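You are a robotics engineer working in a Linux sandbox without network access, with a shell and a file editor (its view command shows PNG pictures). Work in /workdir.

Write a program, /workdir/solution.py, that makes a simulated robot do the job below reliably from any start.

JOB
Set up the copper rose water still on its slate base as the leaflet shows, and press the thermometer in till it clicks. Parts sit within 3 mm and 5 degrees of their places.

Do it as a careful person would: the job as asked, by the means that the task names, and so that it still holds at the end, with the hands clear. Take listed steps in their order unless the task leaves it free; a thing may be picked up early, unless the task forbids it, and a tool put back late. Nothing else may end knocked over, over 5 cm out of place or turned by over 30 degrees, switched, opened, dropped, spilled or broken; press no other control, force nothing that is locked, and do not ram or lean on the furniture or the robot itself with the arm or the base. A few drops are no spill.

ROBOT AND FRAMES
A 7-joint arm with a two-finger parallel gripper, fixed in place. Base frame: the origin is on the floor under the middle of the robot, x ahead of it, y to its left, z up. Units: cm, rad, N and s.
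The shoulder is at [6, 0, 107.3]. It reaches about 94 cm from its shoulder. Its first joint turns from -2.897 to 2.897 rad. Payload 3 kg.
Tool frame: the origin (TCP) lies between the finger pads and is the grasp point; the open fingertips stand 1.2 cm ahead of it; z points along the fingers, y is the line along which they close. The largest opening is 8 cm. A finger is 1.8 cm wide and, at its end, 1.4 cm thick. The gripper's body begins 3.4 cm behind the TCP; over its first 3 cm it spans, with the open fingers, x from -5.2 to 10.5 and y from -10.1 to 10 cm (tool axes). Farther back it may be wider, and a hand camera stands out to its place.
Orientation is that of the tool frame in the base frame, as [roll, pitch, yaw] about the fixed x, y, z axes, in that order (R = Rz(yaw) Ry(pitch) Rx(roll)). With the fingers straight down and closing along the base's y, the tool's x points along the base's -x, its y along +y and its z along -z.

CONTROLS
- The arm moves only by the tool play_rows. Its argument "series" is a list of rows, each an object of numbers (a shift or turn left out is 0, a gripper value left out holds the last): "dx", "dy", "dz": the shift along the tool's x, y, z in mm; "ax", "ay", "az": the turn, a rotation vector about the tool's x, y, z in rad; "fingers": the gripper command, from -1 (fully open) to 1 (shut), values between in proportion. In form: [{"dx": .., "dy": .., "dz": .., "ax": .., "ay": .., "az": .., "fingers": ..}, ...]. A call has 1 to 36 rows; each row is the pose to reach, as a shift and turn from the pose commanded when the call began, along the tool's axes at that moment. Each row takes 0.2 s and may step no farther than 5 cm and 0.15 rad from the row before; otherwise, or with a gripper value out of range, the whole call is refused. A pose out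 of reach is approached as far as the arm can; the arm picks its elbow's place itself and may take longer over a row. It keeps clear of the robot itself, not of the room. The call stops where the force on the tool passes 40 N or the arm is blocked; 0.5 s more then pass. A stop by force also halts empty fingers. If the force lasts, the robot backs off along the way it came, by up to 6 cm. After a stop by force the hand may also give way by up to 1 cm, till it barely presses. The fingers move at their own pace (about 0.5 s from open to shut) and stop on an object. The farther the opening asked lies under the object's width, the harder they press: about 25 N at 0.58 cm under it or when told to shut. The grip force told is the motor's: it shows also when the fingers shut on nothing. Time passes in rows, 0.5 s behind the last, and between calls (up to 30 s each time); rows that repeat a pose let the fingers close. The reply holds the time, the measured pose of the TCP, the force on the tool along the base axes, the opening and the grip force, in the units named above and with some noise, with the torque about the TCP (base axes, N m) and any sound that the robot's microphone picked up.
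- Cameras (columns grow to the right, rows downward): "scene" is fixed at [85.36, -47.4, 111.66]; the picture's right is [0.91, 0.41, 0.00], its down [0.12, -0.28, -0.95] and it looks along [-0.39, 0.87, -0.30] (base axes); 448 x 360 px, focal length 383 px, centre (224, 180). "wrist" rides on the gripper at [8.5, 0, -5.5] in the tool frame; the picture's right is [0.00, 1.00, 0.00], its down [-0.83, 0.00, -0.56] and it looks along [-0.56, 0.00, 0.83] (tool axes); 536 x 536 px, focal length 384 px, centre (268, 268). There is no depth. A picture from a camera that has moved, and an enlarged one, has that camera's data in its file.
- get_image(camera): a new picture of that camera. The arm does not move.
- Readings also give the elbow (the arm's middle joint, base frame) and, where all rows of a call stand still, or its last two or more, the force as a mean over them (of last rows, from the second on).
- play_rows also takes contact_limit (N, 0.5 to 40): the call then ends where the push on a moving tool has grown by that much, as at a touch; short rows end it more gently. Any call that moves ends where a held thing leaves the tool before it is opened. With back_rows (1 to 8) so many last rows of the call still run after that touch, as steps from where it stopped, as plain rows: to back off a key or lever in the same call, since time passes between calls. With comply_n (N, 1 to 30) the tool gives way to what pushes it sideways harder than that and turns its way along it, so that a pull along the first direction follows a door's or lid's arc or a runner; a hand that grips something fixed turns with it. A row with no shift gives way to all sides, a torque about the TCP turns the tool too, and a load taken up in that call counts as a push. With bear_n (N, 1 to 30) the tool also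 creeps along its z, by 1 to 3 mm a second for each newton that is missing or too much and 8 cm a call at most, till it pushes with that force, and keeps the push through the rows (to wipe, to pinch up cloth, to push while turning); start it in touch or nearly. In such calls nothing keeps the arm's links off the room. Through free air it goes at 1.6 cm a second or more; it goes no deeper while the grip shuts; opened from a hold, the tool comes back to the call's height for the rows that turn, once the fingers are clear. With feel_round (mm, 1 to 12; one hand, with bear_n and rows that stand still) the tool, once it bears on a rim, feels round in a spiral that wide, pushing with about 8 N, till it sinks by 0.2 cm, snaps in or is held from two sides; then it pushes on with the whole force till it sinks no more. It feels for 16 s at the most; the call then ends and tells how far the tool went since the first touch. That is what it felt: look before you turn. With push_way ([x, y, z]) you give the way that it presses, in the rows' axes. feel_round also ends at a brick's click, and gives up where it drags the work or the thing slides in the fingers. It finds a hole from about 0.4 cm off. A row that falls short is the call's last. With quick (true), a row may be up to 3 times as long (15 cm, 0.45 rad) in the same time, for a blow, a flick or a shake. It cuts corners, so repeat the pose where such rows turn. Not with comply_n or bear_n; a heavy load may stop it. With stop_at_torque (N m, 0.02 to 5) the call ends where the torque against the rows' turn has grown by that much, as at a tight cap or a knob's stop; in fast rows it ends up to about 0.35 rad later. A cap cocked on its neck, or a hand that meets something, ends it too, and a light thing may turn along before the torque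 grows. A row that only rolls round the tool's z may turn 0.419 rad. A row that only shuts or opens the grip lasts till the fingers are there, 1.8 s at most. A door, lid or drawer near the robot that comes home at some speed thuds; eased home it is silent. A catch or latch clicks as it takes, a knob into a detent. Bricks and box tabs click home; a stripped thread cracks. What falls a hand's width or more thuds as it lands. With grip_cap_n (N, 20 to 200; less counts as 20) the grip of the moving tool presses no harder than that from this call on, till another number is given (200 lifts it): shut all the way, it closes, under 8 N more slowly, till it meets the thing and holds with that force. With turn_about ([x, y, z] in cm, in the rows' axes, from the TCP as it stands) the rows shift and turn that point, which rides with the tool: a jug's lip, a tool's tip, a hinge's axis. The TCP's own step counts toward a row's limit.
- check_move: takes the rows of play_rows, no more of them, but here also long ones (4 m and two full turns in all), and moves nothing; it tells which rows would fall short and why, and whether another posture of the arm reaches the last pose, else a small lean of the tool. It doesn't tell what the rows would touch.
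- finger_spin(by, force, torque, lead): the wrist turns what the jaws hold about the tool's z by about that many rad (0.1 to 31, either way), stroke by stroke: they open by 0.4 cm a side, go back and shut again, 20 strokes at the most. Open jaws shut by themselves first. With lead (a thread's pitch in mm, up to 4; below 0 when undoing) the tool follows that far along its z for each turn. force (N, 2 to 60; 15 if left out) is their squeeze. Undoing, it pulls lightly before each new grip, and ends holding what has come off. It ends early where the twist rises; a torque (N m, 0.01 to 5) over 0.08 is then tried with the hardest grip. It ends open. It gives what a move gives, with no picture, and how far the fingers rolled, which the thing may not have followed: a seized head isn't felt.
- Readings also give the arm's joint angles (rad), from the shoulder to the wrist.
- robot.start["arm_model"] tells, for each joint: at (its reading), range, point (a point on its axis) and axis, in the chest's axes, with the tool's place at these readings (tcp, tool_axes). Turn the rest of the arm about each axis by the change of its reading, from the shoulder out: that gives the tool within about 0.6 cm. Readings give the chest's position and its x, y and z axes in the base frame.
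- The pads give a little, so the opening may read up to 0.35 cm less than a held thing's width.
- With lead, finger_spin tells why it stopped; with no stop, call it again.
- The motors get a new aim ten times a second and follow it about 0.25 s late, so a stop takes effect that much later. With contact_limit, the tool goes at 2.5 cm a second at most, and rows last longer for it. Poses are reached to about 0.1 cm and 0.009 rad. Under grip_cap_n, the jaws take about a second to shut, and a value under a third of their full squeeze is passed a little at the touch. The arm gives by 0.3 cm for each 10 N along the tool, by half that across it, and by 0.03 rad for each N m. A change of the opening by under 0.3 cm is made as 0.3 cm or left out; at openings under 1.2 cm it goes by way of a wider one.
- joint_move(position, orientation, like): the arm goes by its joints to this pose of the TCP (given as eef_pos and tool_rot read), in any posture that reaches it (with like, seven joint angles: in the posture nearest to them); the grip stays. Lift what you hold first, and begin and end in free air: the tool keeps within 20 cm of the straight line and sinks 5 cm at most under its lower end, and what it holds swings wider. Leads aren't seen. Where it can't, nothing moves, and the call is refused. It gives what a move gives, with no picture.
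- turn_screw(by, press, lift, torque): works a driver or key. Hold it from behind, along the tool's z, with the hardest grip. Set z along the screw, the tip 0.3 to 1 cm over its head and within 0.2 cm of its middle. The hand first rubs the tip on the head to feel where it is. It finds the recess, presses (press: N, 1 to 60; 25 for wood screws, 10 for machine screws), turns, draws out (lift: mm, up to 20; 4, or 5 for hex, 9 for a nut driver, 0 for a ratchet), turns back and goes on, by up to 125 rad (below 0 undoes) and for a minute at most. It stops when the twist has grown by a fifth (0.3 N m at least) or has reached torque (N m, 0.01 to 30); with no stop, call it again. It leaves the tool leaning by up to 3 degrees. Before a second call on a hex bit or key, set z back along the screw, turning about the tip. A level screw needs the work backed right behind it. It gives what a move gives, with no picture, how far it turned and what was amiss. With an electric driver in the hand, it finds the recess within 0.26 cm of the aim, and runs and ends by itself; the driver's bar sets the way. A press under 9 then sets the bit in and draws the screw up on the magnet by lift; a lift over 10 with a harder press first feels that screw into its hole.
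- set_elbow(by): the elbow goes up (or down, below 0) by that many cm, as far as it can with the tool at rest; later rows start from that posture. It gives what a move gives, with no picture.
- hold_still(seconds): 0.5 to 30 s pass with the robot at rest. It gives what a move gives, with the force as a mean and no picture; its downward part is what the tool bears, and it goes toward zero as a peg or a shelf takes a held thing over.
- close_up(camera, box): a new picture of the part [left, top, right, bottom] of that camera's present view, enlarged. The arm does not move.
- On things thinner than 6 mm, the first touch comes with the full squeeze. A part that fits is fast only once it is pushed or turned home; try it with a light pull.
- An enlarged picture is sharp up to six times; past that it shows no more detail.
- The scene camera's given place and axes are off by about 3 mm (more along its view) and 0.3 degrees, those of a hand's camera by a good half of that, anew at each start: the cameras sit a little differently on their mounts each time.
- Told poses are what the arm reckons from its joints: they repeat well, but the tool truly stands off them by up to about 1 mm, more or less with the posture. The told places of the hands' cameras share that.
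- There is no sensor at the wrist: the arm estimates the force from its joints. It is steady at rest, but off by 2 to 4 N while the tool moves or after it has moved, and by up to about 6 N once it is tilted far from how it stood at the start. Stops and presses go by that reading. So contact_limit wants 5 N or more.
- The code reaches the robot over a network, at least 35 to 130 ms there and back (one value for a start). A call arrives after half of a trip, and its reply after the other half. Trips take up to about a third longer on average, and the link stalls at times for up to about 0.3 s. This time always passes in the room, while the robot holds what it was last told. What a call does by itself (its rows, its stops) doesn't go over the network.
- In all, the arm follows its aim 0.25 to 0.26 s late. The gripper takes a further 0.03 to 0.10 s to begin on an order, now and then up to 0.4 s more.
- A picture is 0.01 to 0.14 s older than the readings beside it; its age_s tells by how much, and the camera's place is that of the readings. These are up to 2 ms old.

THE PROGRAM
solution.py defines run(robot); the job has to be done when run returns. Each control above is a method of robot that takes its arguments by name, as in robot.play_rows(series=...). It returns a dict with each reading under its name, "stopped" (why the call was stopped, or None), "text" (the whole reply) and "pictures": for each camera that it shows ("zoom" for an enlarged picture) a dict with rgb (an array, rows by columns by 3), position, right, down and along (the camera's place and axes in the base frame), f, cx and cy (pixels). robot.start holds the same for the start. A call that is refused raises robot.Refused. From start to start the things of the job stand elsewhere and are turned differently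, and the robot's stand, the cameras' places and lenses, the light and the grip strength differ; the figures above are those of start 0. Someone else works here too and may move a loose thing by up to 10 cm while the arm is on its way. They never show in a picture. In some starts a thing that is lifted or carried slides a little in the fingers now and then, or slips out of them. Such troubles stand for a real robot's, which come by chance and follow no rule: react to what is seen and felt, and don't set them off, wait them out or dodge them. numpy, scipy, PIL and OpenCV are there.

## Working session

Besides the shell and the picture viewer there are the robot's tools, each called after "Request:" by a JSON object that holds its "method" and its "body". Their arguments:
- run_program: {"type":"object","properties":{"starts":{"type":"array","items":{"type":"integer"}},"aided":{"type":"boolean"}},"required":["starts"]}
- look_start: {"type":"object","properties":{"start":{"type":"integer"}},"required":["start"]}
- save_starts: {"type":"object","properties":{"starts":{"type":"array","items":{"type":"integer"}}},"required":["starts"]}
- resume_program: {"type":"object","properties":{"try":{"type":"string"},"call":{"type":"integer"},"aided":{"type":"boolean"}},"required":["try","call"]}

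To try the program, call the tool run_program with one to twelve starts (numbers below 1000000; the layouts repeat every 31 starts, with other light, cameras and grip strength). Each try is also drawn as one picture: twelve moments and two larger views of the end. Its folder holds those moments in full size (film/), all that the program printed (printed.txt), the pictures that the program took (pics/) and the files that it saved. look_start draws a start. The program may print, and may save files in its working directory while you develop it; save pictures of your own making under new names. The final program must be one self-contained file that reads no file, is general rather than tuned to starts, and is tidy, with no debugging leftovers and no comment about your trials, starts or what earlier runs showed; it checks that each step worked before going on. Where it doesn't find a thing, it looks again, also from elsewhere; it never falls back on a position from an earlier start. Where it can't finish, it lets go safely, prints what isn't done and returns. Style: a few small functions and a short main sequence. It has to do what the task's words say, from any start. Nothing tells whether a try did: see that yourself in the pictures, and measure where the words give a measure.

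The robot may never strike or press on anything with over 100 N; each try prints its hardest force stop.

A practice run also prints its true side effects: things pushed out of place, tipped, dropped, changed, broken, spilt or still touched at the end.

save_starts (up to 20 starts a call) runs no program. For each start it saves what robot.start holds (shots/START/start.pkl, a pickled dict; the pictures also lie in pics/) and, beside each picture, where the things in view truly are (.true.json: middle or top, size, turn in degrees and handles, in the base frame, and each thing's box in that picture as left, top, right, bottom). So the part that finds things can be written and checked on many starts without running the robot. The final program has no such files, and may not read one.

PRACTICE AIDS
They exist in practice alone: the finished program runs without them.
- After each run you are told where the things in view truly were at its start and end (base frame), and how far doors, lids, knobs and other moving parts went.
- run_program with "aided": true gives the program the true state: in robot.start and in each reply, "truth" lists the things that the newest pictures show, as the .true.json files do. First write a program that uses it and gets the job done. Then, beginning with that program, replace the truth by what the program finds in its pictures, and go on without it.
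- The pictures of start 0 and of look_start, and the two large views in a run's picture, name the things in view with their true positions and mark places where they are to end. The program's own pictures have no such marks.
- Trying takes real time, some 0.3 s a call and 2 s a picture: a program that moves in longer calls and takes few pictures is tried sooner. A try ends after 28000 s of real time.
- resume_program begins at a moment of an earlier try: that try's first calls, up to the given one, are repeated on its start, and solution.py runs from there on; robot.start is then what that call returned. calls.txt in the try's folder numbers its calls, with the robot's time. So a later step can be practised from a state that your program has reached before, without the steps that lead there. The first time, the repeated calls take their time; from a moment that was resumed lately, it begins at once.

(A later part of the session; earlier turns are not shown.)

```bash
cd /workdir && cat > /tmp/a.py <<'E'
import json,pickle,numpy as np
import matplotlib
E
python3 -c "import matplotlib; print(matplotlib.__version__)"; python3 -c "import torch" ; python3 -c "import sklearn"; python3 -c "import numba"; which gcc g++ cc; pip list 2>/dev/null | head -50; free -g; python3 -c "
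import json,pickle,numpy as np
np.set_printoptions(precision=1,suppress=True,linewidth=250)
rows={}
for i in range(34):
    t={x['name']:x for x in json.load(open(f'shots/{i}/pics/000_scene.true.json'))['things']}
    p=t['swan neck pipe']; a=np.radians(p['yaw']); R=np.array([[np.cos(a),np.sin(a)],[-np.sin(a),np.cos(a)]])
    o=np.array(p['centre'][:2])
    print(i,'robot',R@(-o), ' '.join('%s(%.0f,%.0f)'%(n.split()[-1][:4],*(R@(np.array(x['centre'][:2])-o))) + ('*' if x['foot_top_z'][0]>74.05 else '') for n,x in t.items() if n!='swan neck pipe'), 'maxr %.0f'%max(np.hypot(x['centre'][0]-6,x['centre'][1]) for x in t.values()),'minr %.0f'%min(np.hypot(x['centre'][0]-6,x['centre'][1]) for x in t.values()))
"
```

```text
               total        used        free      shared  buff/cache   available
Mem:               3           0           3           0           0           3
Swap:              0           0           0
0 robot [ -6.  -56.4] burn(-19,-2) hold(-5,-6)* ring(-31,7) boil(-31,20) plat(-28,-4) colu(-45,6) bask(-41,-6) helm(-7,23) bott(31,4) funn(-11,-12) trip(31,22) pot(38,-8) coil(8,-6)* lid(41,3) ther(32,12) maxr 81 minr 41
1 robot [ -1.  -46.2] burn(-31,7) hold(-5,-6)* ring(-21,5) boil(-29,19) plat(-17,-5) colu(-6,25) bask(-44,12) helm(-35,-4) bott(14,-7) funn(-6,-12) trip(24,22) pot(23,8) coil(25,-7) lid(41,22) ther(32,1) maxr 74 minr 32
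2 robot [ -6.  -46.3] burn(-22,-7) hold(-4,-6)* ring(-23,4) boil(-13,26) plat(-14,-7) colu(-33,9) bask(-37,-6) helm(-41,4) bott(16,-1) funn(1,-12) trip(26,6) pot(41,-6) coil(8,25) lid(18,26) ther(27,-9) maxr 74 minr 32
3 robot [ -0.9 -61.3] burn(-15,-6) hold(-4,-6)* ring(-25,6) boil(-22,26) plat(4,-12) colu(-36,23) bask(-40,-7) helm(-43,3) bott(36,-5) funn(21,-12) trip(22,23) pot(25,-1) coil(11,-9) lid(41,9) ther(39,1) maxr 89 minr 45
4 robot [-26.  -46.3] burn(-26,15) hold(-4,-6)* ring(-23,4) boil(-25,34) plat(-5,-13) colu(-46,7) bask(-24,-10) helm(-36,-1) bott(19,-12) funn(1,-6)* trip(25,16) pot(20,-2) coil(31,-10) lid(40,16) ther(37,-3) maxr 87 minr 36
5 robot [ -1.  -56.3] burn(-19,-7) hold(-4,-6)* ring(-22,7) boil(-27,19) plat(-11,-9) colu(-48,7) bask(-38,-8) helm(-34,4) bott(28,-8) funn(15,-0) trip(25,27) pot(24,5) coil(-2,26) lid(42,13) ther(36,-3) maxr 82 minr 45
6 robot [  4.  -46.3] burn(-24,8) hold(-4,-6)* ring(-28,-5) boil(-31,23) plat(-16,-0) colu(-45,-4) bask(-16,-7) helm(-45,16) bott(43,10) funn(1,23) trip(43,-4) pot(24,17) coil(32,-6) lid(23,6) ther(33,20) maxr 79 minr 38
7 robot [ -6.  -46.3] burn(-26,-8) hold(-4,-6)* ring(-24,3) boil(-32,30) plat(-46,-4) colu(-35,10) bask(-14,-5) helm(-24,15) bott(38,-8) funn(1,-6)* trip(23,22) pot(20,8) coil(24,-6) lid(36,8) ther(8,-12) maxr 75 minr 31
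8 robot [ -6.  -46.3] burn(-16,-10) hold(-4,-6)* ring(-23,9) boil(-25,21) plat(-37,7) colu(-48,7) bask(-26,-6) helm(-46,23) bott(5,25) funn(1,-6)* trip(23,30) pot(23,-6) coil(23,11) lid(40,-4) ther(38,21) maxr 79 minr 35
9 robot [  9.  -51.3] burn(-23,-9) hold(-5,-6)* ring(-27,35) boil(-22,21) plat(-18,-1) colu(-26,6) bask(-39,-4) helm(-46,11) bott(13,-2) funn(1,-12) trip(23,22) pot(26,8) coil(-9,26) lid(43,0) ther(14,-9) maxr 87 minr 35
10 robot [ -1.  -51.3] burn(-26,-5) hold(-5,-6)* ring(-22,5) boil(-23,20) plat(-17,-7) colu(-45,8) bask(-34,1) helm(-39,20) bott(45,4) funn(11,22) trip(22,22) pot(29,7) coil(24,-6) lid(37,30) ther(9,-10) maxr 84 minr 37
11 robot [  4.  -51.3] burn(-17,23) hold(-4,-6)* ring(-26,19) boil(-31,30) plat(-18,-5) colu(-37,19) bask(-34,-5) helm(-30,7) bott(41,-2) funn(1,25) trip(37,20) pot(24,6) coil(13,-4) lid(24,-5) ther(33,2) maxr 87 minr 43
12 robot [ -6.  -46.3] burn(-21,-7) hold(-5,-6)* ring(-23,4) boil(-25,20) plat(-11,-9) colu(-47,21) bask(-35,-8) helm(-37,3) bott(31,-11) funn(13,-11) trip(27,19) pot(25,5) coil(13,-2) lid(41,19) ther(37,-4) maxr 77 minr 34
13 robot [  4.  -51.3] burn(-37,7) hold(-5,-6)* ring(-23,5) boil(-25,19) plat(-21,-6) colu(-39,23) bask(-49,4) helm(-39,-4) bott(14,-2) funn(-14,-4) trip(23,26) pot(24,9) coil(35,-0) lid(39,19) ther(23,-6) maxr 85 minr 43
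14 robot [ 14.  -56.3] burn(-23,-8) hold(-4,-6)* ring(-21,7) boil(-21,20) plat(-16,-7) colu(-37,9) bask(-31,-1) helm(-42,-3) bott(18,-3) funn(4,-12) trip(28,28) pot(25,6) coil(26,-5) lid(39,9) ther(37,-11) maxr 82 minr 43
15 robot [-11.  -56.4] burn(-29,15) hold(-4,-6)* ring(-44,4) boil(-2,26) plat(-16,24) colu(-31,29) bask(-21,-1) helm(-32,5) bott(22,4) funn(-31,-11) trip(22,14) pot(25,-9) coil(9,24) lid(36,3) ther(32,24) maxr 85 minr 46
16 robot [-11.  -41.3] burn(-38,-9) hold(-4,-6)* ring(-28,7) boil(-25,19) plat(-12,-11) colu(-40,26) bask(-27,-7) helm(-40,2) bott(16,22) funn(-14,-4) trip(30,36) pot(22,5) coil(32,0) lid(31,-12) ther(14,-1) maxr 82 minr 24
17 robot [  4.  -51.3] burn(-34,13) hold(-4,-6)* ring(-24,5) boil(-22,22) plat(-27,-7) colu(-35,26) bask(-42,1) helm(-44,16) bott(15,-1) funn(-6,-12) trip(32,22) pot(21,16) coil(12,-10) lid(32,8) ther(29,-12) maxr 85 minr 37
18 robot [  4.  -46.3] burn(-38,-12) hold(-4,-6)* ring(-24,12) boil(-24,27) plat(-1,28) colu(-40,18) bask(-18,-2) helm(-38,5) bott(34,18) funn(14,-1) trip(42,5) pot(11,26) coil(35,-7) lid(25,12) ther(32,0) maxr 73 minr 35
19 robot [ -1.  -51.3] burn(-34,-8) hold(-5,-6)* ring(-24,4) boil(-23,25) plat(-14,-8) colu(-22,14) bask(-34,17) helm(-38,27) bott(29,4) funn(21,11) trip(18,24) pot(20,-5) coil(36,-9) lid(30,16) ther(9,-10) maxr 85 minr 38
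20 robot [ -6.  -51.3] burn(-24,7) hold(-5,-6)* ring(-44,5) boil(-27,17) plat(-15,-10) colu(-45,20) bask(-24,-8) helm(-37,34) bott(36,8) funn(-15,-2) trip(34,-7) pot(22,5) coil(21,-6) lid(33,17) ther(43,10) maxr 88 minr 39
21 robot [  4.  -51.3] burn(-22,-7) hold(-4,-6)* ring(-22,4) boil(-37,28) plat(-12,-7) colu(-33,8) bask(-33,-3) helm(-46,1) bott(15,-6) funn(9,24) trip(25,21) pot(24,0) coil(8,-6)* lid(40,-3) ther(28,-13) maxr 88 minr 40
22 robot [  9.  -51.3] burn(-27,-6) hold(-5,-6)* ring(-25,8) boil(-25,24) plat(-14,26) colu(-35,16) bask(-36,-7) helm(-42,6) bott(23,5) funn(-12,-8) trip(32,32) pot(13,25) coil(-0,27) lid(32,7) ther(40,1) maxr 81 minr 45
23 robot [ -6.  -46.3] burn(-36,-9) hold(-4,-6)* ring(-24,6) boil(-11,25) plat(-10,-9) colu(-40,21) bask(-25,16) helm(-37,3) bott(23,-11) funn(0,22) trip(29,20) pot(26,7) coil(-19,-8) lid(42,1) ther(14,-4) maxr 74 minr 34
24 robot [  4.  -51.3] burn(-23,-11) hold(-5,-6)* ring(-23,6) boil(-23,20) plat(-10,23) colu(-46,12) bask(-34,-11) helm(-37,-0) bott(24,6) funn(-15,-10) trip(36,6) pot(23,16) coil(20,-3) lid(38,25) ther(34,-13) maxr 80 minr 43
25 robot [  4.  -51.3] burn(-13,-8) hold(-4,-6)* ring(-25,1) boil(-22,19) plat(2,-10) colu(-36,17) bask(-26,37) helm(-42,0) bott(38,-8) funn(19,3) trip(25,20) pot(36,25) coil(13,-6) lid(32,4) ther(25,-4) maxr 88 minr 35
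26 robot [ -6.  -46.3] burn(-4,23) hold(-5,-6)* ring(-22,6) boil(-24,20) plat(-33,-6) colu(-42,16) bask(-46,-7) helm(-34,6) bott(24,-7) funn(-5,-11) trip(21,17) pot(21,3) coil(19,-12) lid(46,8) ther(36,-6) maxr 70 minr 31
27 robot [  4.  -46.3] burn(-2,-12) hold(-4,-6)* ring(-26,5) boil(-24,17) plat(-16,-3) colu(-37,28) bask(-24,-5) helm(-36,4) bott(23,-5) funn(15,-12) trip(34,20) pot(38,-5) coil(7,-9) lid(36,7) ther(25,9) maxr 84 minr 31
28 robot [  4.  -56.3] burn(-37,-11) hold(-5,-6)* ring(-8,24) boil(-25,2) plat(-24,-9) colu(-21,26) bask(-35,13) helm(-43,-1) bott(37,-7) funn(-13,-7) trip(34,22) pot(27,2) coil(18,-10) lid(21,25) ther(27,-7) maxr 83 minr 43
29 robot [ -1.  -56.3] burn(-32,7) hold(-4,-6)* ring(-23,4) boil(-28,20) plat(-21,-7) colu(-44,23) bask(-30,-9) helm(-40,-8) bott(39,1) funn(0,-12) trip(25,17) pot(26,4) coil(13,-3) lid(45,15) ther(14,-12) maxr 85 minr 39
30 robot [ -6.  -51.3] burn(-20,-7) hold(-5,-6)* ring(-31,-5) boil(-26,21) plat(-12,-9) colu(-39,34) bask(-44,-0) helm(-26,8) bott(26,4) funn(9,27) trip(21,24) pot(25,13) coil(40,7) lid(37,21) ther(23,-7) maxr 89 minr 39
31 robot [ -6.  -56.4] burn(-19,-2) hold(-5,-6)* ring(-31,7) boil(-31,20) plat(-28,-4) colu(-45,6) bask(-41,-6) helm(-7,23) bott(31,4) funn(-11,-12) trip(31,22) pot(38,-8) coil(8,-6)* lid(41,3) ther(32,12) maxr 81 minr 41
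32 robot [ -1.  -46.2] burn(-31,7) hold(-5,-6)* ring(-21,5) boil(-29,19) plat(-17,-5) colu(-6,25) bask(-44,12) helm(-35,-4) bott(14,-7) funn(-6,-12) trip(24,22) pot(23,8) coil(25,-7) lid(41,22) ther(32,1) maxr 74 minr 32
33 robot [ -6.  -46.3] burn(-22,-6) hold(-4,-6)* ring(-23,4) boil(-13,26) plat(-14,-7) colu(-33,9) bask(-37,-6) helm(-41,4) bott(16,-1) funn(1,-12) trip(26,6) pot(41,-6) coil(8,25) lid(18,26) ther(27,-9) maxr 74 minr 32Traceback (most recent call last):
  File "<string>", line 1, in <module>
    import matplotlib; print(matplotlib.__version__)
    ^^^^^^^^^^^^^^^^^
ModuleNotFoundError: No module named 'matplotlib'
Traceback (most recent call last):
  File "<string>", line 1, in <module>
    import torch
ModuleNotFoundError: No module named 'torch'
Traceback (most recent call last):
  File "<string>", line 1, in <module>
    import sklearn
ModuleNotFoundError: No module named 'sklearn'
Traceback (most recent call last):
  File "<string>", line 1, in <module>
    import numba
ModuleNotFoundError: No module named 'numba'
which: no gcc in (/usr/local/sbin:/usr/local/bin:/usr/sbin:/usr/bin:/sbin:/bin)
which: no g++ in (/usr/local/sbin:/usr/local/bin:/usr/sbin:/usr/bin:/sbin:/bin)
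which: no cc in (/usr/local/sbin:/usr/local/bin:/usr/sbin:/usr/bin:/sbin:/bin)
```

```bash
mkdir -p /workdir/dev && cd /workdir && cat > dev/explib.py <<'E'
import numpy as np, pickle, time, os
from scipy.spatial.transform import Rotation as Rot
np.set_printoptions(precision=2, suppress=True, linewidth=200)
def Rz(a): return Rot.from_euler('z', a).as_matrix()
def down(yaw, pitch=0.0):
    """tool -x points along base heading yaw; pitch>0 tips the fingers toward that heading"""
    return Rz(yaw) @ Rot.from_euler('y', -pitch).as_matrix() @ np.diag([-1., 1., -1.])
CAMP = np.array([8.5, 0, -5.5])
class Arm:
    def __init__(s, robot):
        s.r = robot; s.take(robot.start); s.cp, s.cR = s.p.copy(), s.R.copy(); s.log=[]
    def take(s, o):
        s.o = o; s.p = np.array(o['eef_pos'], float); s.R = Rot.from_euler('xyz', o['tool_rot']).as_matrix()
        return o
    def rows(s, p, R, step=4.5, turn=0.14):
        d = s.cR.T @ (np.asarray(p) - s.cp); w = Rot.from_matrix(s.cR.T @ R).as_rotvec()
        n = max(1, int(np.ceil(max(np.linalg.norm(d) / step, np.linalg.norm(w) / turn))))
        return [dict(zip(('dx','dy','dz','ax','ay','az'), map(float, np.r_[d*10*k/n, w*k/n]))) for k in range(1, n+1)]
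    def move(s, p, R=None, step=4.5, fingers=None, hold=0, **kw):
        R = s.cR if R is None else R
        rows = s.rows(p, R, step)
        if len(rows)+hold > 36:
            m = Rot.from_rotvec(Rot.from_matrix(s.cR.T @ R).as_rotvec()/2).as_matrix()
            s.move((s.cp+np.asarray(p))/2, s.cR@m, step, fingers, **kw); return s.move(p, R, step, fingers, hold, **kw)
        rows += [dict(rows[-1]) for _ in range(hold)]
        if fingers is not None:
            for r in rows: r['fingers'] = fingers
        o = s.take(s.r.play_rows(series=rows, **kw))
        if o['stopped']:
            print('STOP', o['stopped']); s.cp, s.cR = s.p.copy(), s.R.copy()
        else: s.cp, s.cR = np.array(p, float), R
        return o
def table_frame(truth):
    t = {x['name']: x for x in truth}
    p = t['swan neck pipe']; a = np.radians(p['yaw'])
    return np.array([p['centre'][0], p['centre'][1], 74.0]), a, t
E
cat > dev/e1.py <<'E'
def run(robot):
    print(robot.start['truth'] if isinstance(robot.start['truth'], list) else robot.start['truth'].keys())
    tr = robot.start['truth']
    o, a, t = table_frame(tr if isinstance(tr, list) else tr['things'])
    A = Arm(robot)
    T = lambda x, y, z: o + Rz(a) @ np.array([x, y, z])
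    t0=time.time()
    r = A.move(T(5, 22, 38), down(a + np.pi/2, 0.45))
    print(time.time()-t0, r['text'], r.keys(), r['pictures'].keys())
    t0=time.time()
    r = robot.get_image(camera='wrist')
    print(time.time()-t0, r['text'], r.keys(), r['pictures'].keys())
    for box in ([0,0,268,268],[268,0,536,268],[134,134,402,402],[0,200,268,468],[268,200,536,468]):
        t0=time.time()
        r = robot.close_up(camera='wrist', box=box)
        print(time.time()-t0, r['text'], {k:(v if k!='rgb' else v.shape) for k,v in r['pictures']['zoom'].items()})
    print(os.getcwd(), os.listdir('.'), os.cpu_count())
E
cat dev/explib.py dev/e1.py > solution.py
```

```text
(no output)
```

Request:
{"method": "run_program", "body": {"starts": [18], "aided": true}}

```text
start 18: the program ran to its end; ended at 3 s after 7 calls; force stops 0; side effects: none; picture: runs/004_start18/film.png
truly, at the start (base frame, cm): spirit burner middle [34.3, 42.0, 75.6], turned 138.0 degrees; wick holder middle [40.3, 8.5, 77.7], turned -90.0 degrees; stove ring middle [58.5, 27.5, 77.3], turned -85.0 degrees; copper boiler middle [73.1, 27.9, 77.8], turned -65.0 degrees; sieve plate middle [74.1, 5.5, 74.9], turned 114.0 degrees; copper column middle [64.3, 43.6, 77.1], turned -15.0 degrees; petal basket middle [43.8, 21.6, 76.8], turned -49.0 degrees; copper helmet middle [51.1, 41.6, 77.1], turned -168.0 degrees; rose water bottle middle [64.4, -30.3, 77.4], turned 46.0 degrees; steel funnel middle [45.6, -10.5, 76.0], turned -22.0 degrees; tripod middle [51.4, -38.1, 80.2], turned -28.0 degrees; cooler pot middle [72.0, -6.9, 77.9], turned 18.0 degrees; cooling coil middle [38.9, -30.9, 79.7], turned 151.0 degrees; cooler lid middle [58.7, -21.3, 75.1], turned 1.0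 degrees; swan neck pipe middle [46.3, 4.0, 78.5], turned -90.0 degrees; dial thermometer middle [46.5, -27.9, 75.3], turned -180.0 degrees
truly, at the end (base frame, cm): spirit burner middle [34.3, 42.0, 75.6], turned 138.0 degrees; wick holder middle [40.3, 8.5, 77.7], turned -90.0 degrees; stove ring middle [58.5, 27.5, 77.3], turned -85.0 degrees; copper boiler middle [73.1, 27.9, 77.8], turned -65.0 degrees; sieve plate middle [74.1, 5.5, 74.9], turned 114.0 degrees; copper column middle [64.3, 43.6, 77.1], turned -15.0 degrees; petal basket middle [43.8, 21.6, 76.8], turned -49.0 degrees; copper helmet middle [51.1, 41.6, 77.1], turned -168.0 degrees; rose water bottle middle [64.4, -30.3, 77.4], turned 46.0 degrees; steel funnel middle [45.6, -10.5, 76.0], turned -22.0 degrees; tripod middle [51.4, -38.1, 80.2], turned -28.0 degrees; cooler pot middle [72.0, -6.9, 77.9], turned 18.0 degrees; cooling coil middle [38.9, -30.9, 79.7], turned 151.0 degrees; cooler lid middle [58.7, -21.3, 75.1], turned 1.0 degrees; swan neck pipe middle [46.3, 4.0, 78.5], turned -90.0 degrees; dial thermometer middle [46.5, -27.9, 75.3], turned -180.0 degrees
_z': [74.6, 82.3]}, {'name': 'dial thermometer', 'centre': [46.5, -27.9, 75.3], 'size': [3.0, 3.0, 2.7], 'yaw': -180.0, 'tilt': 0, 'foot_top_z': [74.0, 76.7]}]
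0.7405171394348145 clock: 1.9
eef_pos: [68.31, -1.0, 112.0]
tool_rot: [-3.14, 0.443, -3.138]
ft_force: [0.8, 0.1, 1.0]
ft_torque: [-0.04, 0.32, -0.08]
grip_width: 8.0
grip_force: 0.1
joint angles: [0.016, -0.005, -0.033, 2.098, 0.01, 0.606, -0.026]
elbow: [14.1, -0.09, 138.9]
joints allow a turn about the tool's z of: [2.094, -3.491]
chest position: [0.0, 0.01, 107.29]
chest axes: [[1.0, 0.0, 0.0], [0.0, 1.0, 0.0], [0.0, 0.0, 1.0]] dict_keys(['stopped', 'text', 'clock', 'eef_pos', 'tool_rot', 'ft_force', 'ft_torque', 'grip_width', 'grip_force', 'joint angles', 'elbow', "joints allow a turn about the tool's z of", 'chest position', 'chest axes', 'truth', 'pictures']) dict_keys([])
0.4880635738372803 taken dict_keys(['stopped', 'text', 'taken', 'truth', 'pictures']) dict_keys(['wrist'])
0.35895562171936035 2.00 times; it has an f, cx and cy of its own {'position': array([ 58.25,  -0.99, 113.26]), 'right': array([-0.,  1., -0.]), 'down': array([0.5 , 0.  , 0.86]), 'along': array([ 0.86,  0.  , -0.5 ]), 'f': 767.4, 'cx': 536.0, 'cy': 536.0, 'age_s': 0.034, 'rgb': (536, 536, 3)}
0.3883662223815918 2.00 times; it has an f, cx and cy of its own {'position': array([ 58.23,  -1.02, 113.29]), 'right': array([-0.,  1., -0.]), 'down': array([0.5 , 0.  , 0.86]), 'along': array([ 0.86,  0.  , -0.5 ]), 'f': 767.4, 'cx': 0.0, 'cy': 536.0, 'age_s': 0.024, 'rgb': (536, 536, 3)}
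0.3384370803833008 2.00 times; it has an f, cx and cy of its own {'position': array([ 58.23,  -1.02, 113.29]), 'right': array([-0.,  1., -0.]), 'down': array([0.5 , 0.  , 0.86]), 'along': array([ 0.86,  0.  , -0.5 ]), 'f': 767.4, 'cx': 268.0, 'cy': 268.0, 'age_s': 0.047, 'rgb': (536, 536, 3)}
0.33400964736938477 2.00 times; it has an f, cx and cy of its own {'position': array([ 58.22,  -1.02, 113.29]), 'right': array([-0.,  1., -0.]), 'down': array([0.5 , 0.  , 0.86]), 'along': array([ 0.86,  0.  , -0.5 ]), 'f': 767.4, 'cx': 536.0, 'cy': 136.0, 'age_s': 0.037, 'rgb': (536, 536, 3)}
0.3535275459289551 2.00 times; it has an f, cx and cy of its own {'position': array([ 58.22,  -1.02, 113.29]), 'right': array([-0.,  1., -0.]), 'down': array([0.5 , 0.  , 0.87]), 'along': array([ 0.87,  0.  , -0.5 ]), 'f': 767.4, 'cx': 0.0, 'cy': 136.0, 'age_s': 0.027, 'rgb': (536, 536, 3)}
/workdir/runs/004_start18 ['.link', 'solution.py', 'printed.txt', 'pics'] 2
```

```bash
cd /workdir && ls runs/004_start18 runs/004_start18/pics; cat runs/004_start18/calls.txt; cat runs/004_start18/pics/*zoom.json | head -c 600; python3 -c "
from PIL import Image
import glob
f=sorted(glob.glob('runs/004_start18/pics/*.png'))[2:]
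W=Image.new('RGB',(536*3,536*2))
for i,x in enumerate(f[:6]): W.paste(Image.open(x),((i%3)*536,(i//3)*536))
W.save('pics/m.png')"
```

```text
runs/004_start18:
calls.txt
film
film.png
pics
printed.txt
solution.py

runs/004_start18/pics:
000_scene.json
000_scene.png
000_wrist.json
000_wrist.png
002_wrist.json
002_wrist.png
003_zoom.json
003_zoom.png
004_zoom.json
004_zoom.png
005_zoom.json
005_zoom.png
006_zoom.json
006_zoom.png
007_zoom.json
007_zoom.png
1 1.9 s play_rows
2 2.0 s get_image
3 2.1 s close_up
4 2.2 s close_up
5 2.3 s close_up
6 2.4 s close_up
7 2.5 s close_up
{"position": [58.25, -0.99, 113.26], "right": [-0.0021, 1.0, -0.0029], "down": [0.503, 0.0036, 0.8642], "along": [0.8642, 0.0003, -0.503], "f": 767.4, "cx": 536.0, "cy": 536.0, "age_s": 0.034}{"position": [58.23, -1.02, 113.29], "right": [-0.002, 1.0, -0.0033], "down": [0.5023, 0.0039, 0.8647], "along": [0.8647, 0.0001, -0.5023], "f": 767.4, "cx": 0.0, "cy": 536.0, "age_s": 0.024}{"position": [58.23, -1.02, 113.29], "right": [-0.0021, 1.0, -0.0033], "down": [0.5019, 0.0039, 0.865], "along": [0.865, 0.0001, -0.5019], "f": 767.4, "cx": 268.0, "cy": 268.0, "age_s": 0.047}{"position": [58.22, -1.0
```

View /workdir/pics/m.png

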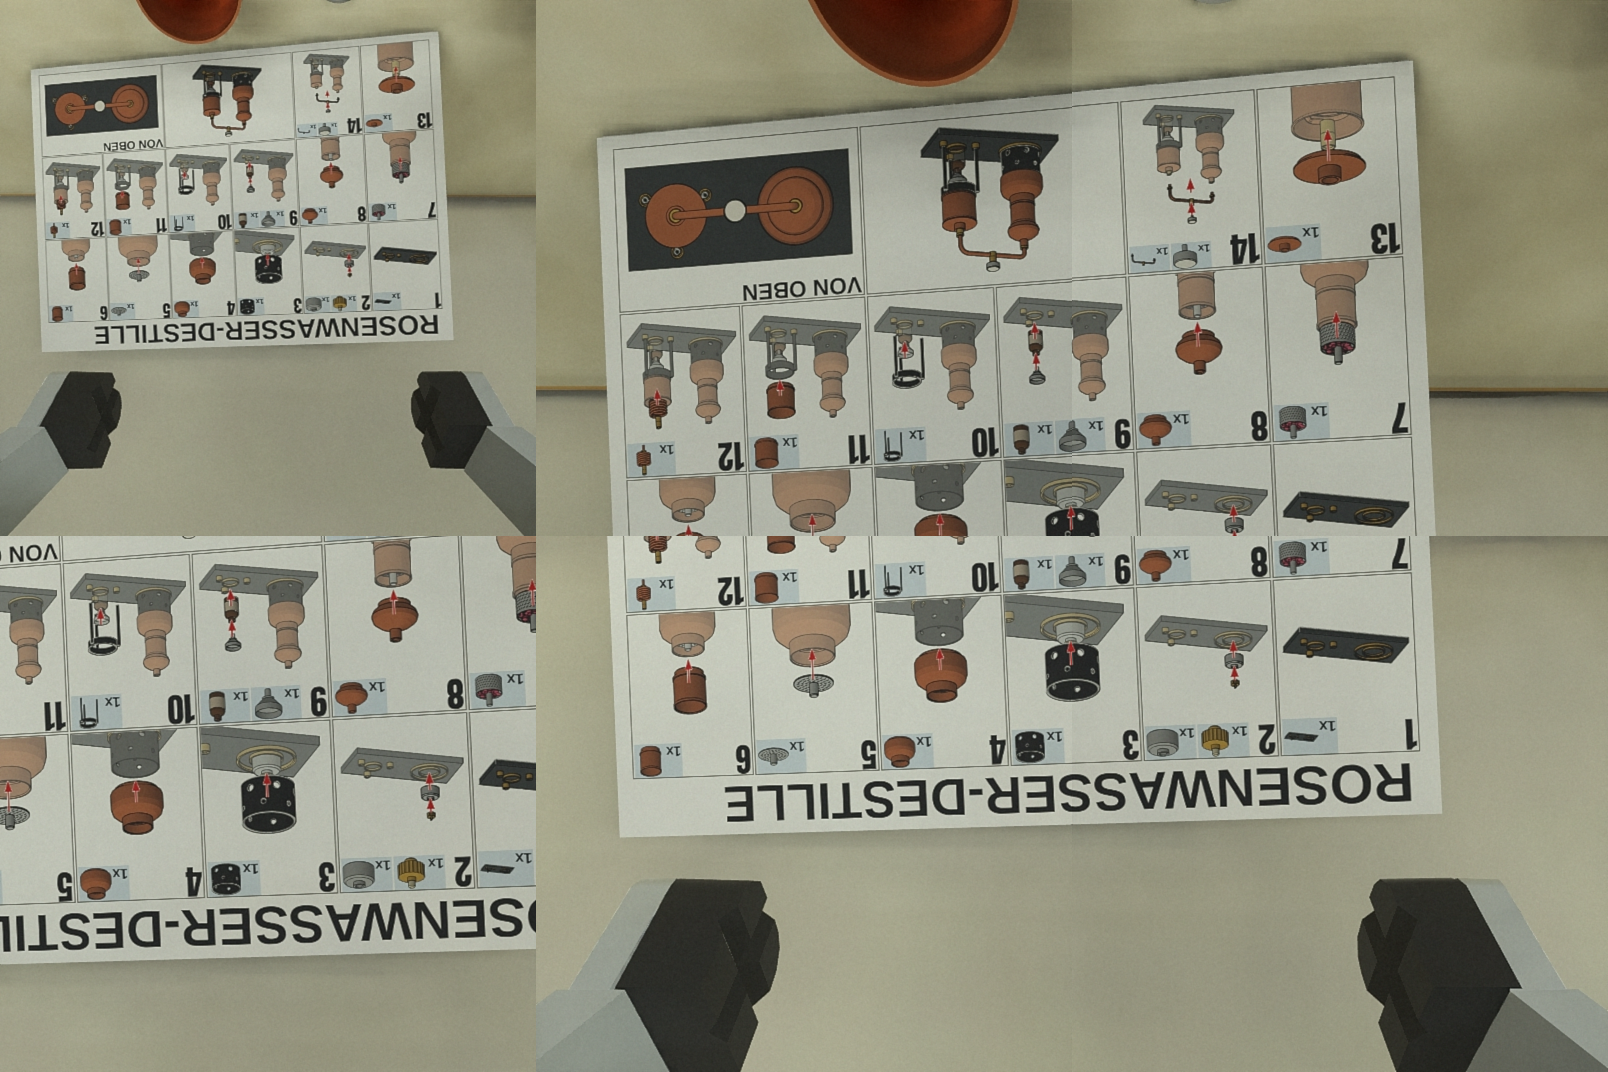

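View /workdir/runs/004_start18/film.png

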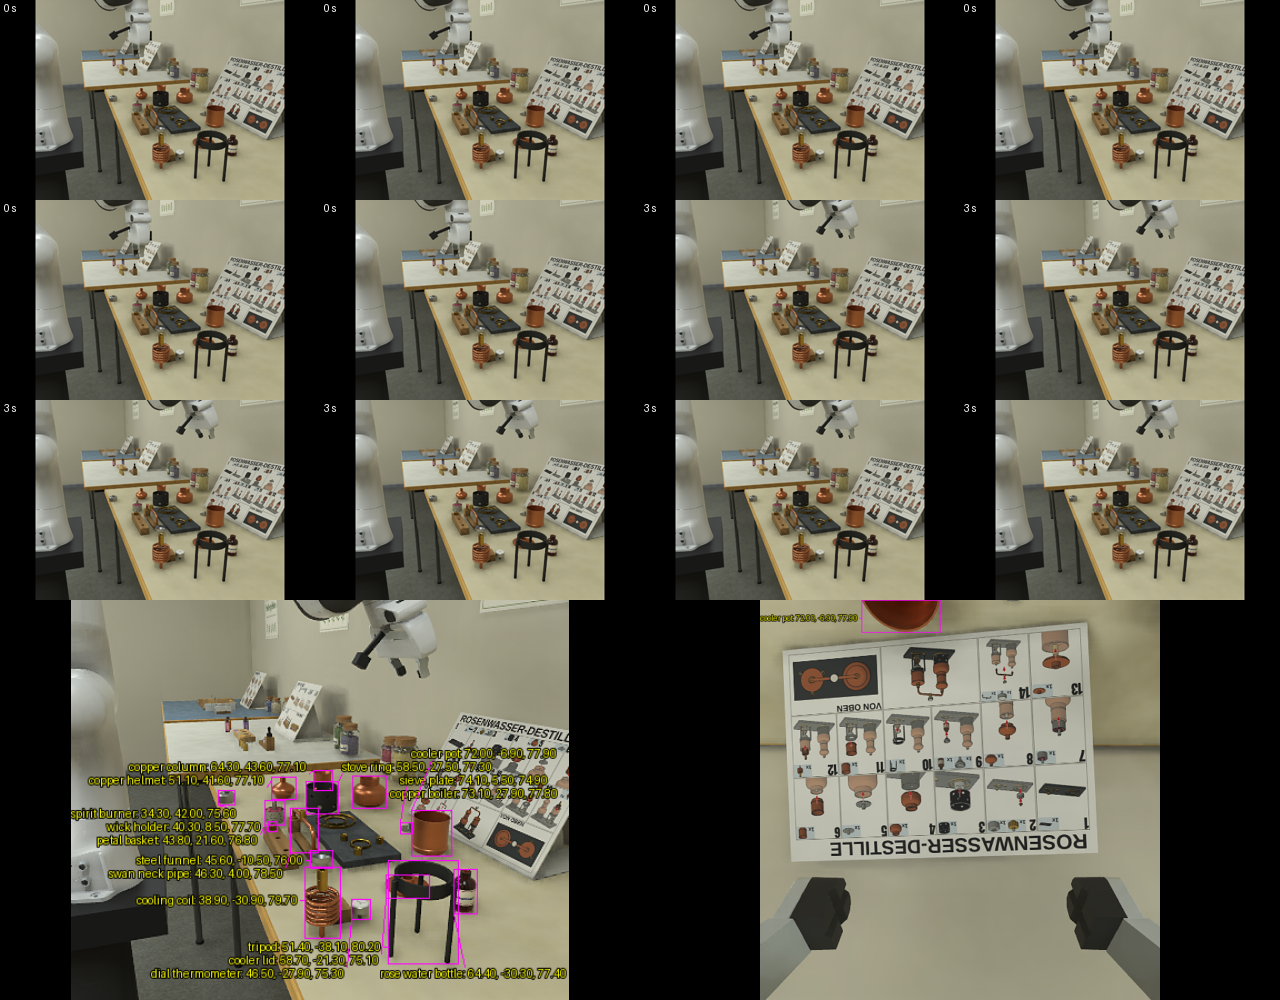

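```bash
cd /workdir && cat >> dev/explib.py <<'E'
def project(pic, P):
    d = np.asarray(P, float) - pic['position']
    z = d @ pic['along']
    return np.stack([pic['cx'] + pic['f'] * (d @ pic['right']) / z, pic['cy'] + pic['f'] * (d @ pic['down']) / z], -1)
def wristcam(A):
    R = A.R
    return dict(position=A.p + R @ CAMP, right=R @ [0,1,0], down=R @ [-0.8266,0,-0.5628], along=R @ [-0.5628,0,0.8266], f=383.7, cx=268, cy=268)
def zoom_at(A, P, radius, cam='wrist', pic=None):
    c = wristcam(A) if pic is None else pic
    u, v = project(c, P); h = max(45, c['f'] * radius / ((np.asarray(P) - c['position']) @ c['along']))
    h = min(h, 268); u = np.clip(u, h, 536 - h); v = np.clip(v, h, 536 - h)
    return A.r.close_up(camera=cam, box=[int(u-h), int(v-h), int(u-h)+int(2*h), int(v-h)+int(2*h)])['pictures']['zoom']
E
cat > dev/e2.py <<'E'
def run(robot):
    o, a, t = table_frame(robot.start['truth'])
    A = Arm(robot)
    T = lambda x, y, z: o + Rz(a) @ np.array([x, y, z])
    r = A.move(T(5, 22, 38), down(a + np.pi/2, 0.45))
    out = {}
    out['leaf'] = [robot.close_up(camera='wrist', box=[x, y, x+140, y+140])['pictures']['zoom'] for y in (35,130,200) for x in (35,170,305)]
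    for n, x in t.items():
        c = np.array(x['centre']); hd = np.arctan2(c[1], c[0] - 6)
        rad = max(x['size']) * 0.7
        pics = []
        # top view: camera right above
        R = down(hd, -0.25)
        A.move([*A.cp[:2], 105]); 
        cam = c + [0, 0, 32]
        A.move(cam - R @ CAMP, R, hold=2); pics.append(zoom_at(A, c, max(x['size'][:2])*0.7))
        # low view
        R = down(hd, 0.55); el = np.radians(35)
        cam = c + 30 * np.array([-np.cos(hd) * np.cos(el), -np.sin(hd) * np.cos(el), np.sin(el)])
        cam[2] = max(cam[2], 97)
        p = cam - R @ CAMP
        A.move([p[0], p[1], 105], R); A.move(p, R, hold=2); pics.append(zoom_at(A, c, rad))
        out[n] = pics
    A.move([*A.cp[:2], 105]); 
    R = down(a + np.pi/2, -0.25); A.move(T(0, 6, 36) - R @ CAMP, R, hold=2)
    out['slate'] = [zoom_at(A, T(0, 6, 0), 17), zoom_at(A, T(-7, 10, 1), 6), zoom_at(A, T(7, 10, 1), 6), zoom_at(A, T(0, -3, 1), 11)]
    pickle.dump((out, t), open('out.pkl', 'wb'))
E
cat dev/explib.py dev/e2.py > solution.py
```

```text
(no output)
```

Request:
{"method": "run_program", "body": {"starts": [18], "aided": true}}

```text
start 18: the program ran to its end; ended at 141 s after 112 calls; force stops 0; side effects: none; picture: runs/005_start18/film.png
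truly, at the start (base frame, cm): spirit burner middle [34.3, 42.0, 75.6], turned 138.0 degrees; wick holder middle [40.3, 8.5, 77.7], turned -90.0 degrees; stove ring middle [58.5, 27.5, 77.3], turned -85.0 degrees; copper boiler middle [73.1, 27.9, 77.8], turned -65.0 degrees; sieve plate middle [74.1, 5.5, 74.9], turned 114.0 degrees; copper column middle [64.3, 43.6, 77.1], turned -15.0 degrees; petal basket middle [43.8, 21.6, 76.8], turned -49.0 degrees; copper helmet middle [51.1, 41.6, 77.1], turned -168.0 degrees; rose water bottle middle [64.4, -30.3, 77.4], turned 46.0 degrees; steel funnel middle [45.6, -10.5, 76.0], turned -22.0 degrees; tripod middle [51.4, -38.1, 80.2], turned -28.0 degrees; cooler pot middle [72.0, -6.9, 77.9], turned 18.0 degrees; cooling coil middle [38.9, -30.9, 79.7], turned 151.0 degrees; cooler lid middle [58.7, -21.3, 75.1], turned 1.0 degrees; swan neck pipe middle [46.3, 4.0, 78.5], turned -90.0 degrees; dial thermometer middle [46.5, -27.9, 75.3], turned -180.0 degrees
truly, at the end (base frame, cm): spirit burner middle [34.3, 42.0, 75.6], turned 138.0 degrees; wick holder middle [40.3, 8.5, 77.7], turned -90.0 degrees; stove ring middle [58.5, 27.5, 77.3], turned -85.0 degrees; copper boiler middle [73.1, 27.9, 77.8], turned -65.0 degrees; sieve plate middle [74.1, 5.5, 74.9], turned 114.0 degrees; copper column middle [64.3, 43.6, 77.1], turned -15.0 degrees; petal basket middle [43.8, 21.6, 76.8], turned -49.0 degrees; copper helmet middle [51.1, 41.6, 77.1], turned -168.0 degrees; rose water bottle middle [64.4, -30.3, 77.4], turned 46.0 degrees; steel funnel middle [45.6, -10.5, 76.0], turned -22.0 degrees; tripod middle [51.4, -38.1, 80.2], turned -28.0 degrees; cooler pot middle [72.0, -6.9, 77.9], turned 18.0 degrees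; cooling coil middle [38.9, -30.9, 79.7], turned 151.0 degrees; cooler lid middle [58.7, -21.3, 75.1], turned 1.0 degrees; swan neck pipe middle [46.3, 4.0, 78.5], turned -90.0 degrees; dial thermometer middle [46.5, -27.9, 75.3], turned -180.0 degrees
```

```bash
cd /workdir && python3 -c "
from PIL import Image
import pickle,numpy as np
out,t=pickle.load(open('runs/005_start18/out.pkl','rb'))
def mont(ps,nc,name,rot=True):
    nr=(len(ps)+nc-1)//nc
    W=Image.new('RGB',(536*nc,536*nr))
    for i,p in enumerate(ps): W.paste(Image.fromarray(p['rgb'][::-1,::-1]).resize((536,536)),((i%nc)*536,(i//nc)*536))
    W.save(name)
mont(out['leaf'][::-1],3,'pics/leaf.png')
N=list(t)
mont([out[n][k] for n in N[:6] for k in (0,1)],4,'pics/p1.png')
mont([out[n][k] for n in N[6:12] for k in (0,1)],4,'pics/p2.png')
mont([out[n][k] for n in N[12:] for k in (0,1)]+out['slate'],4,'pics/p3.png')
"
```

```text
(no output)
```

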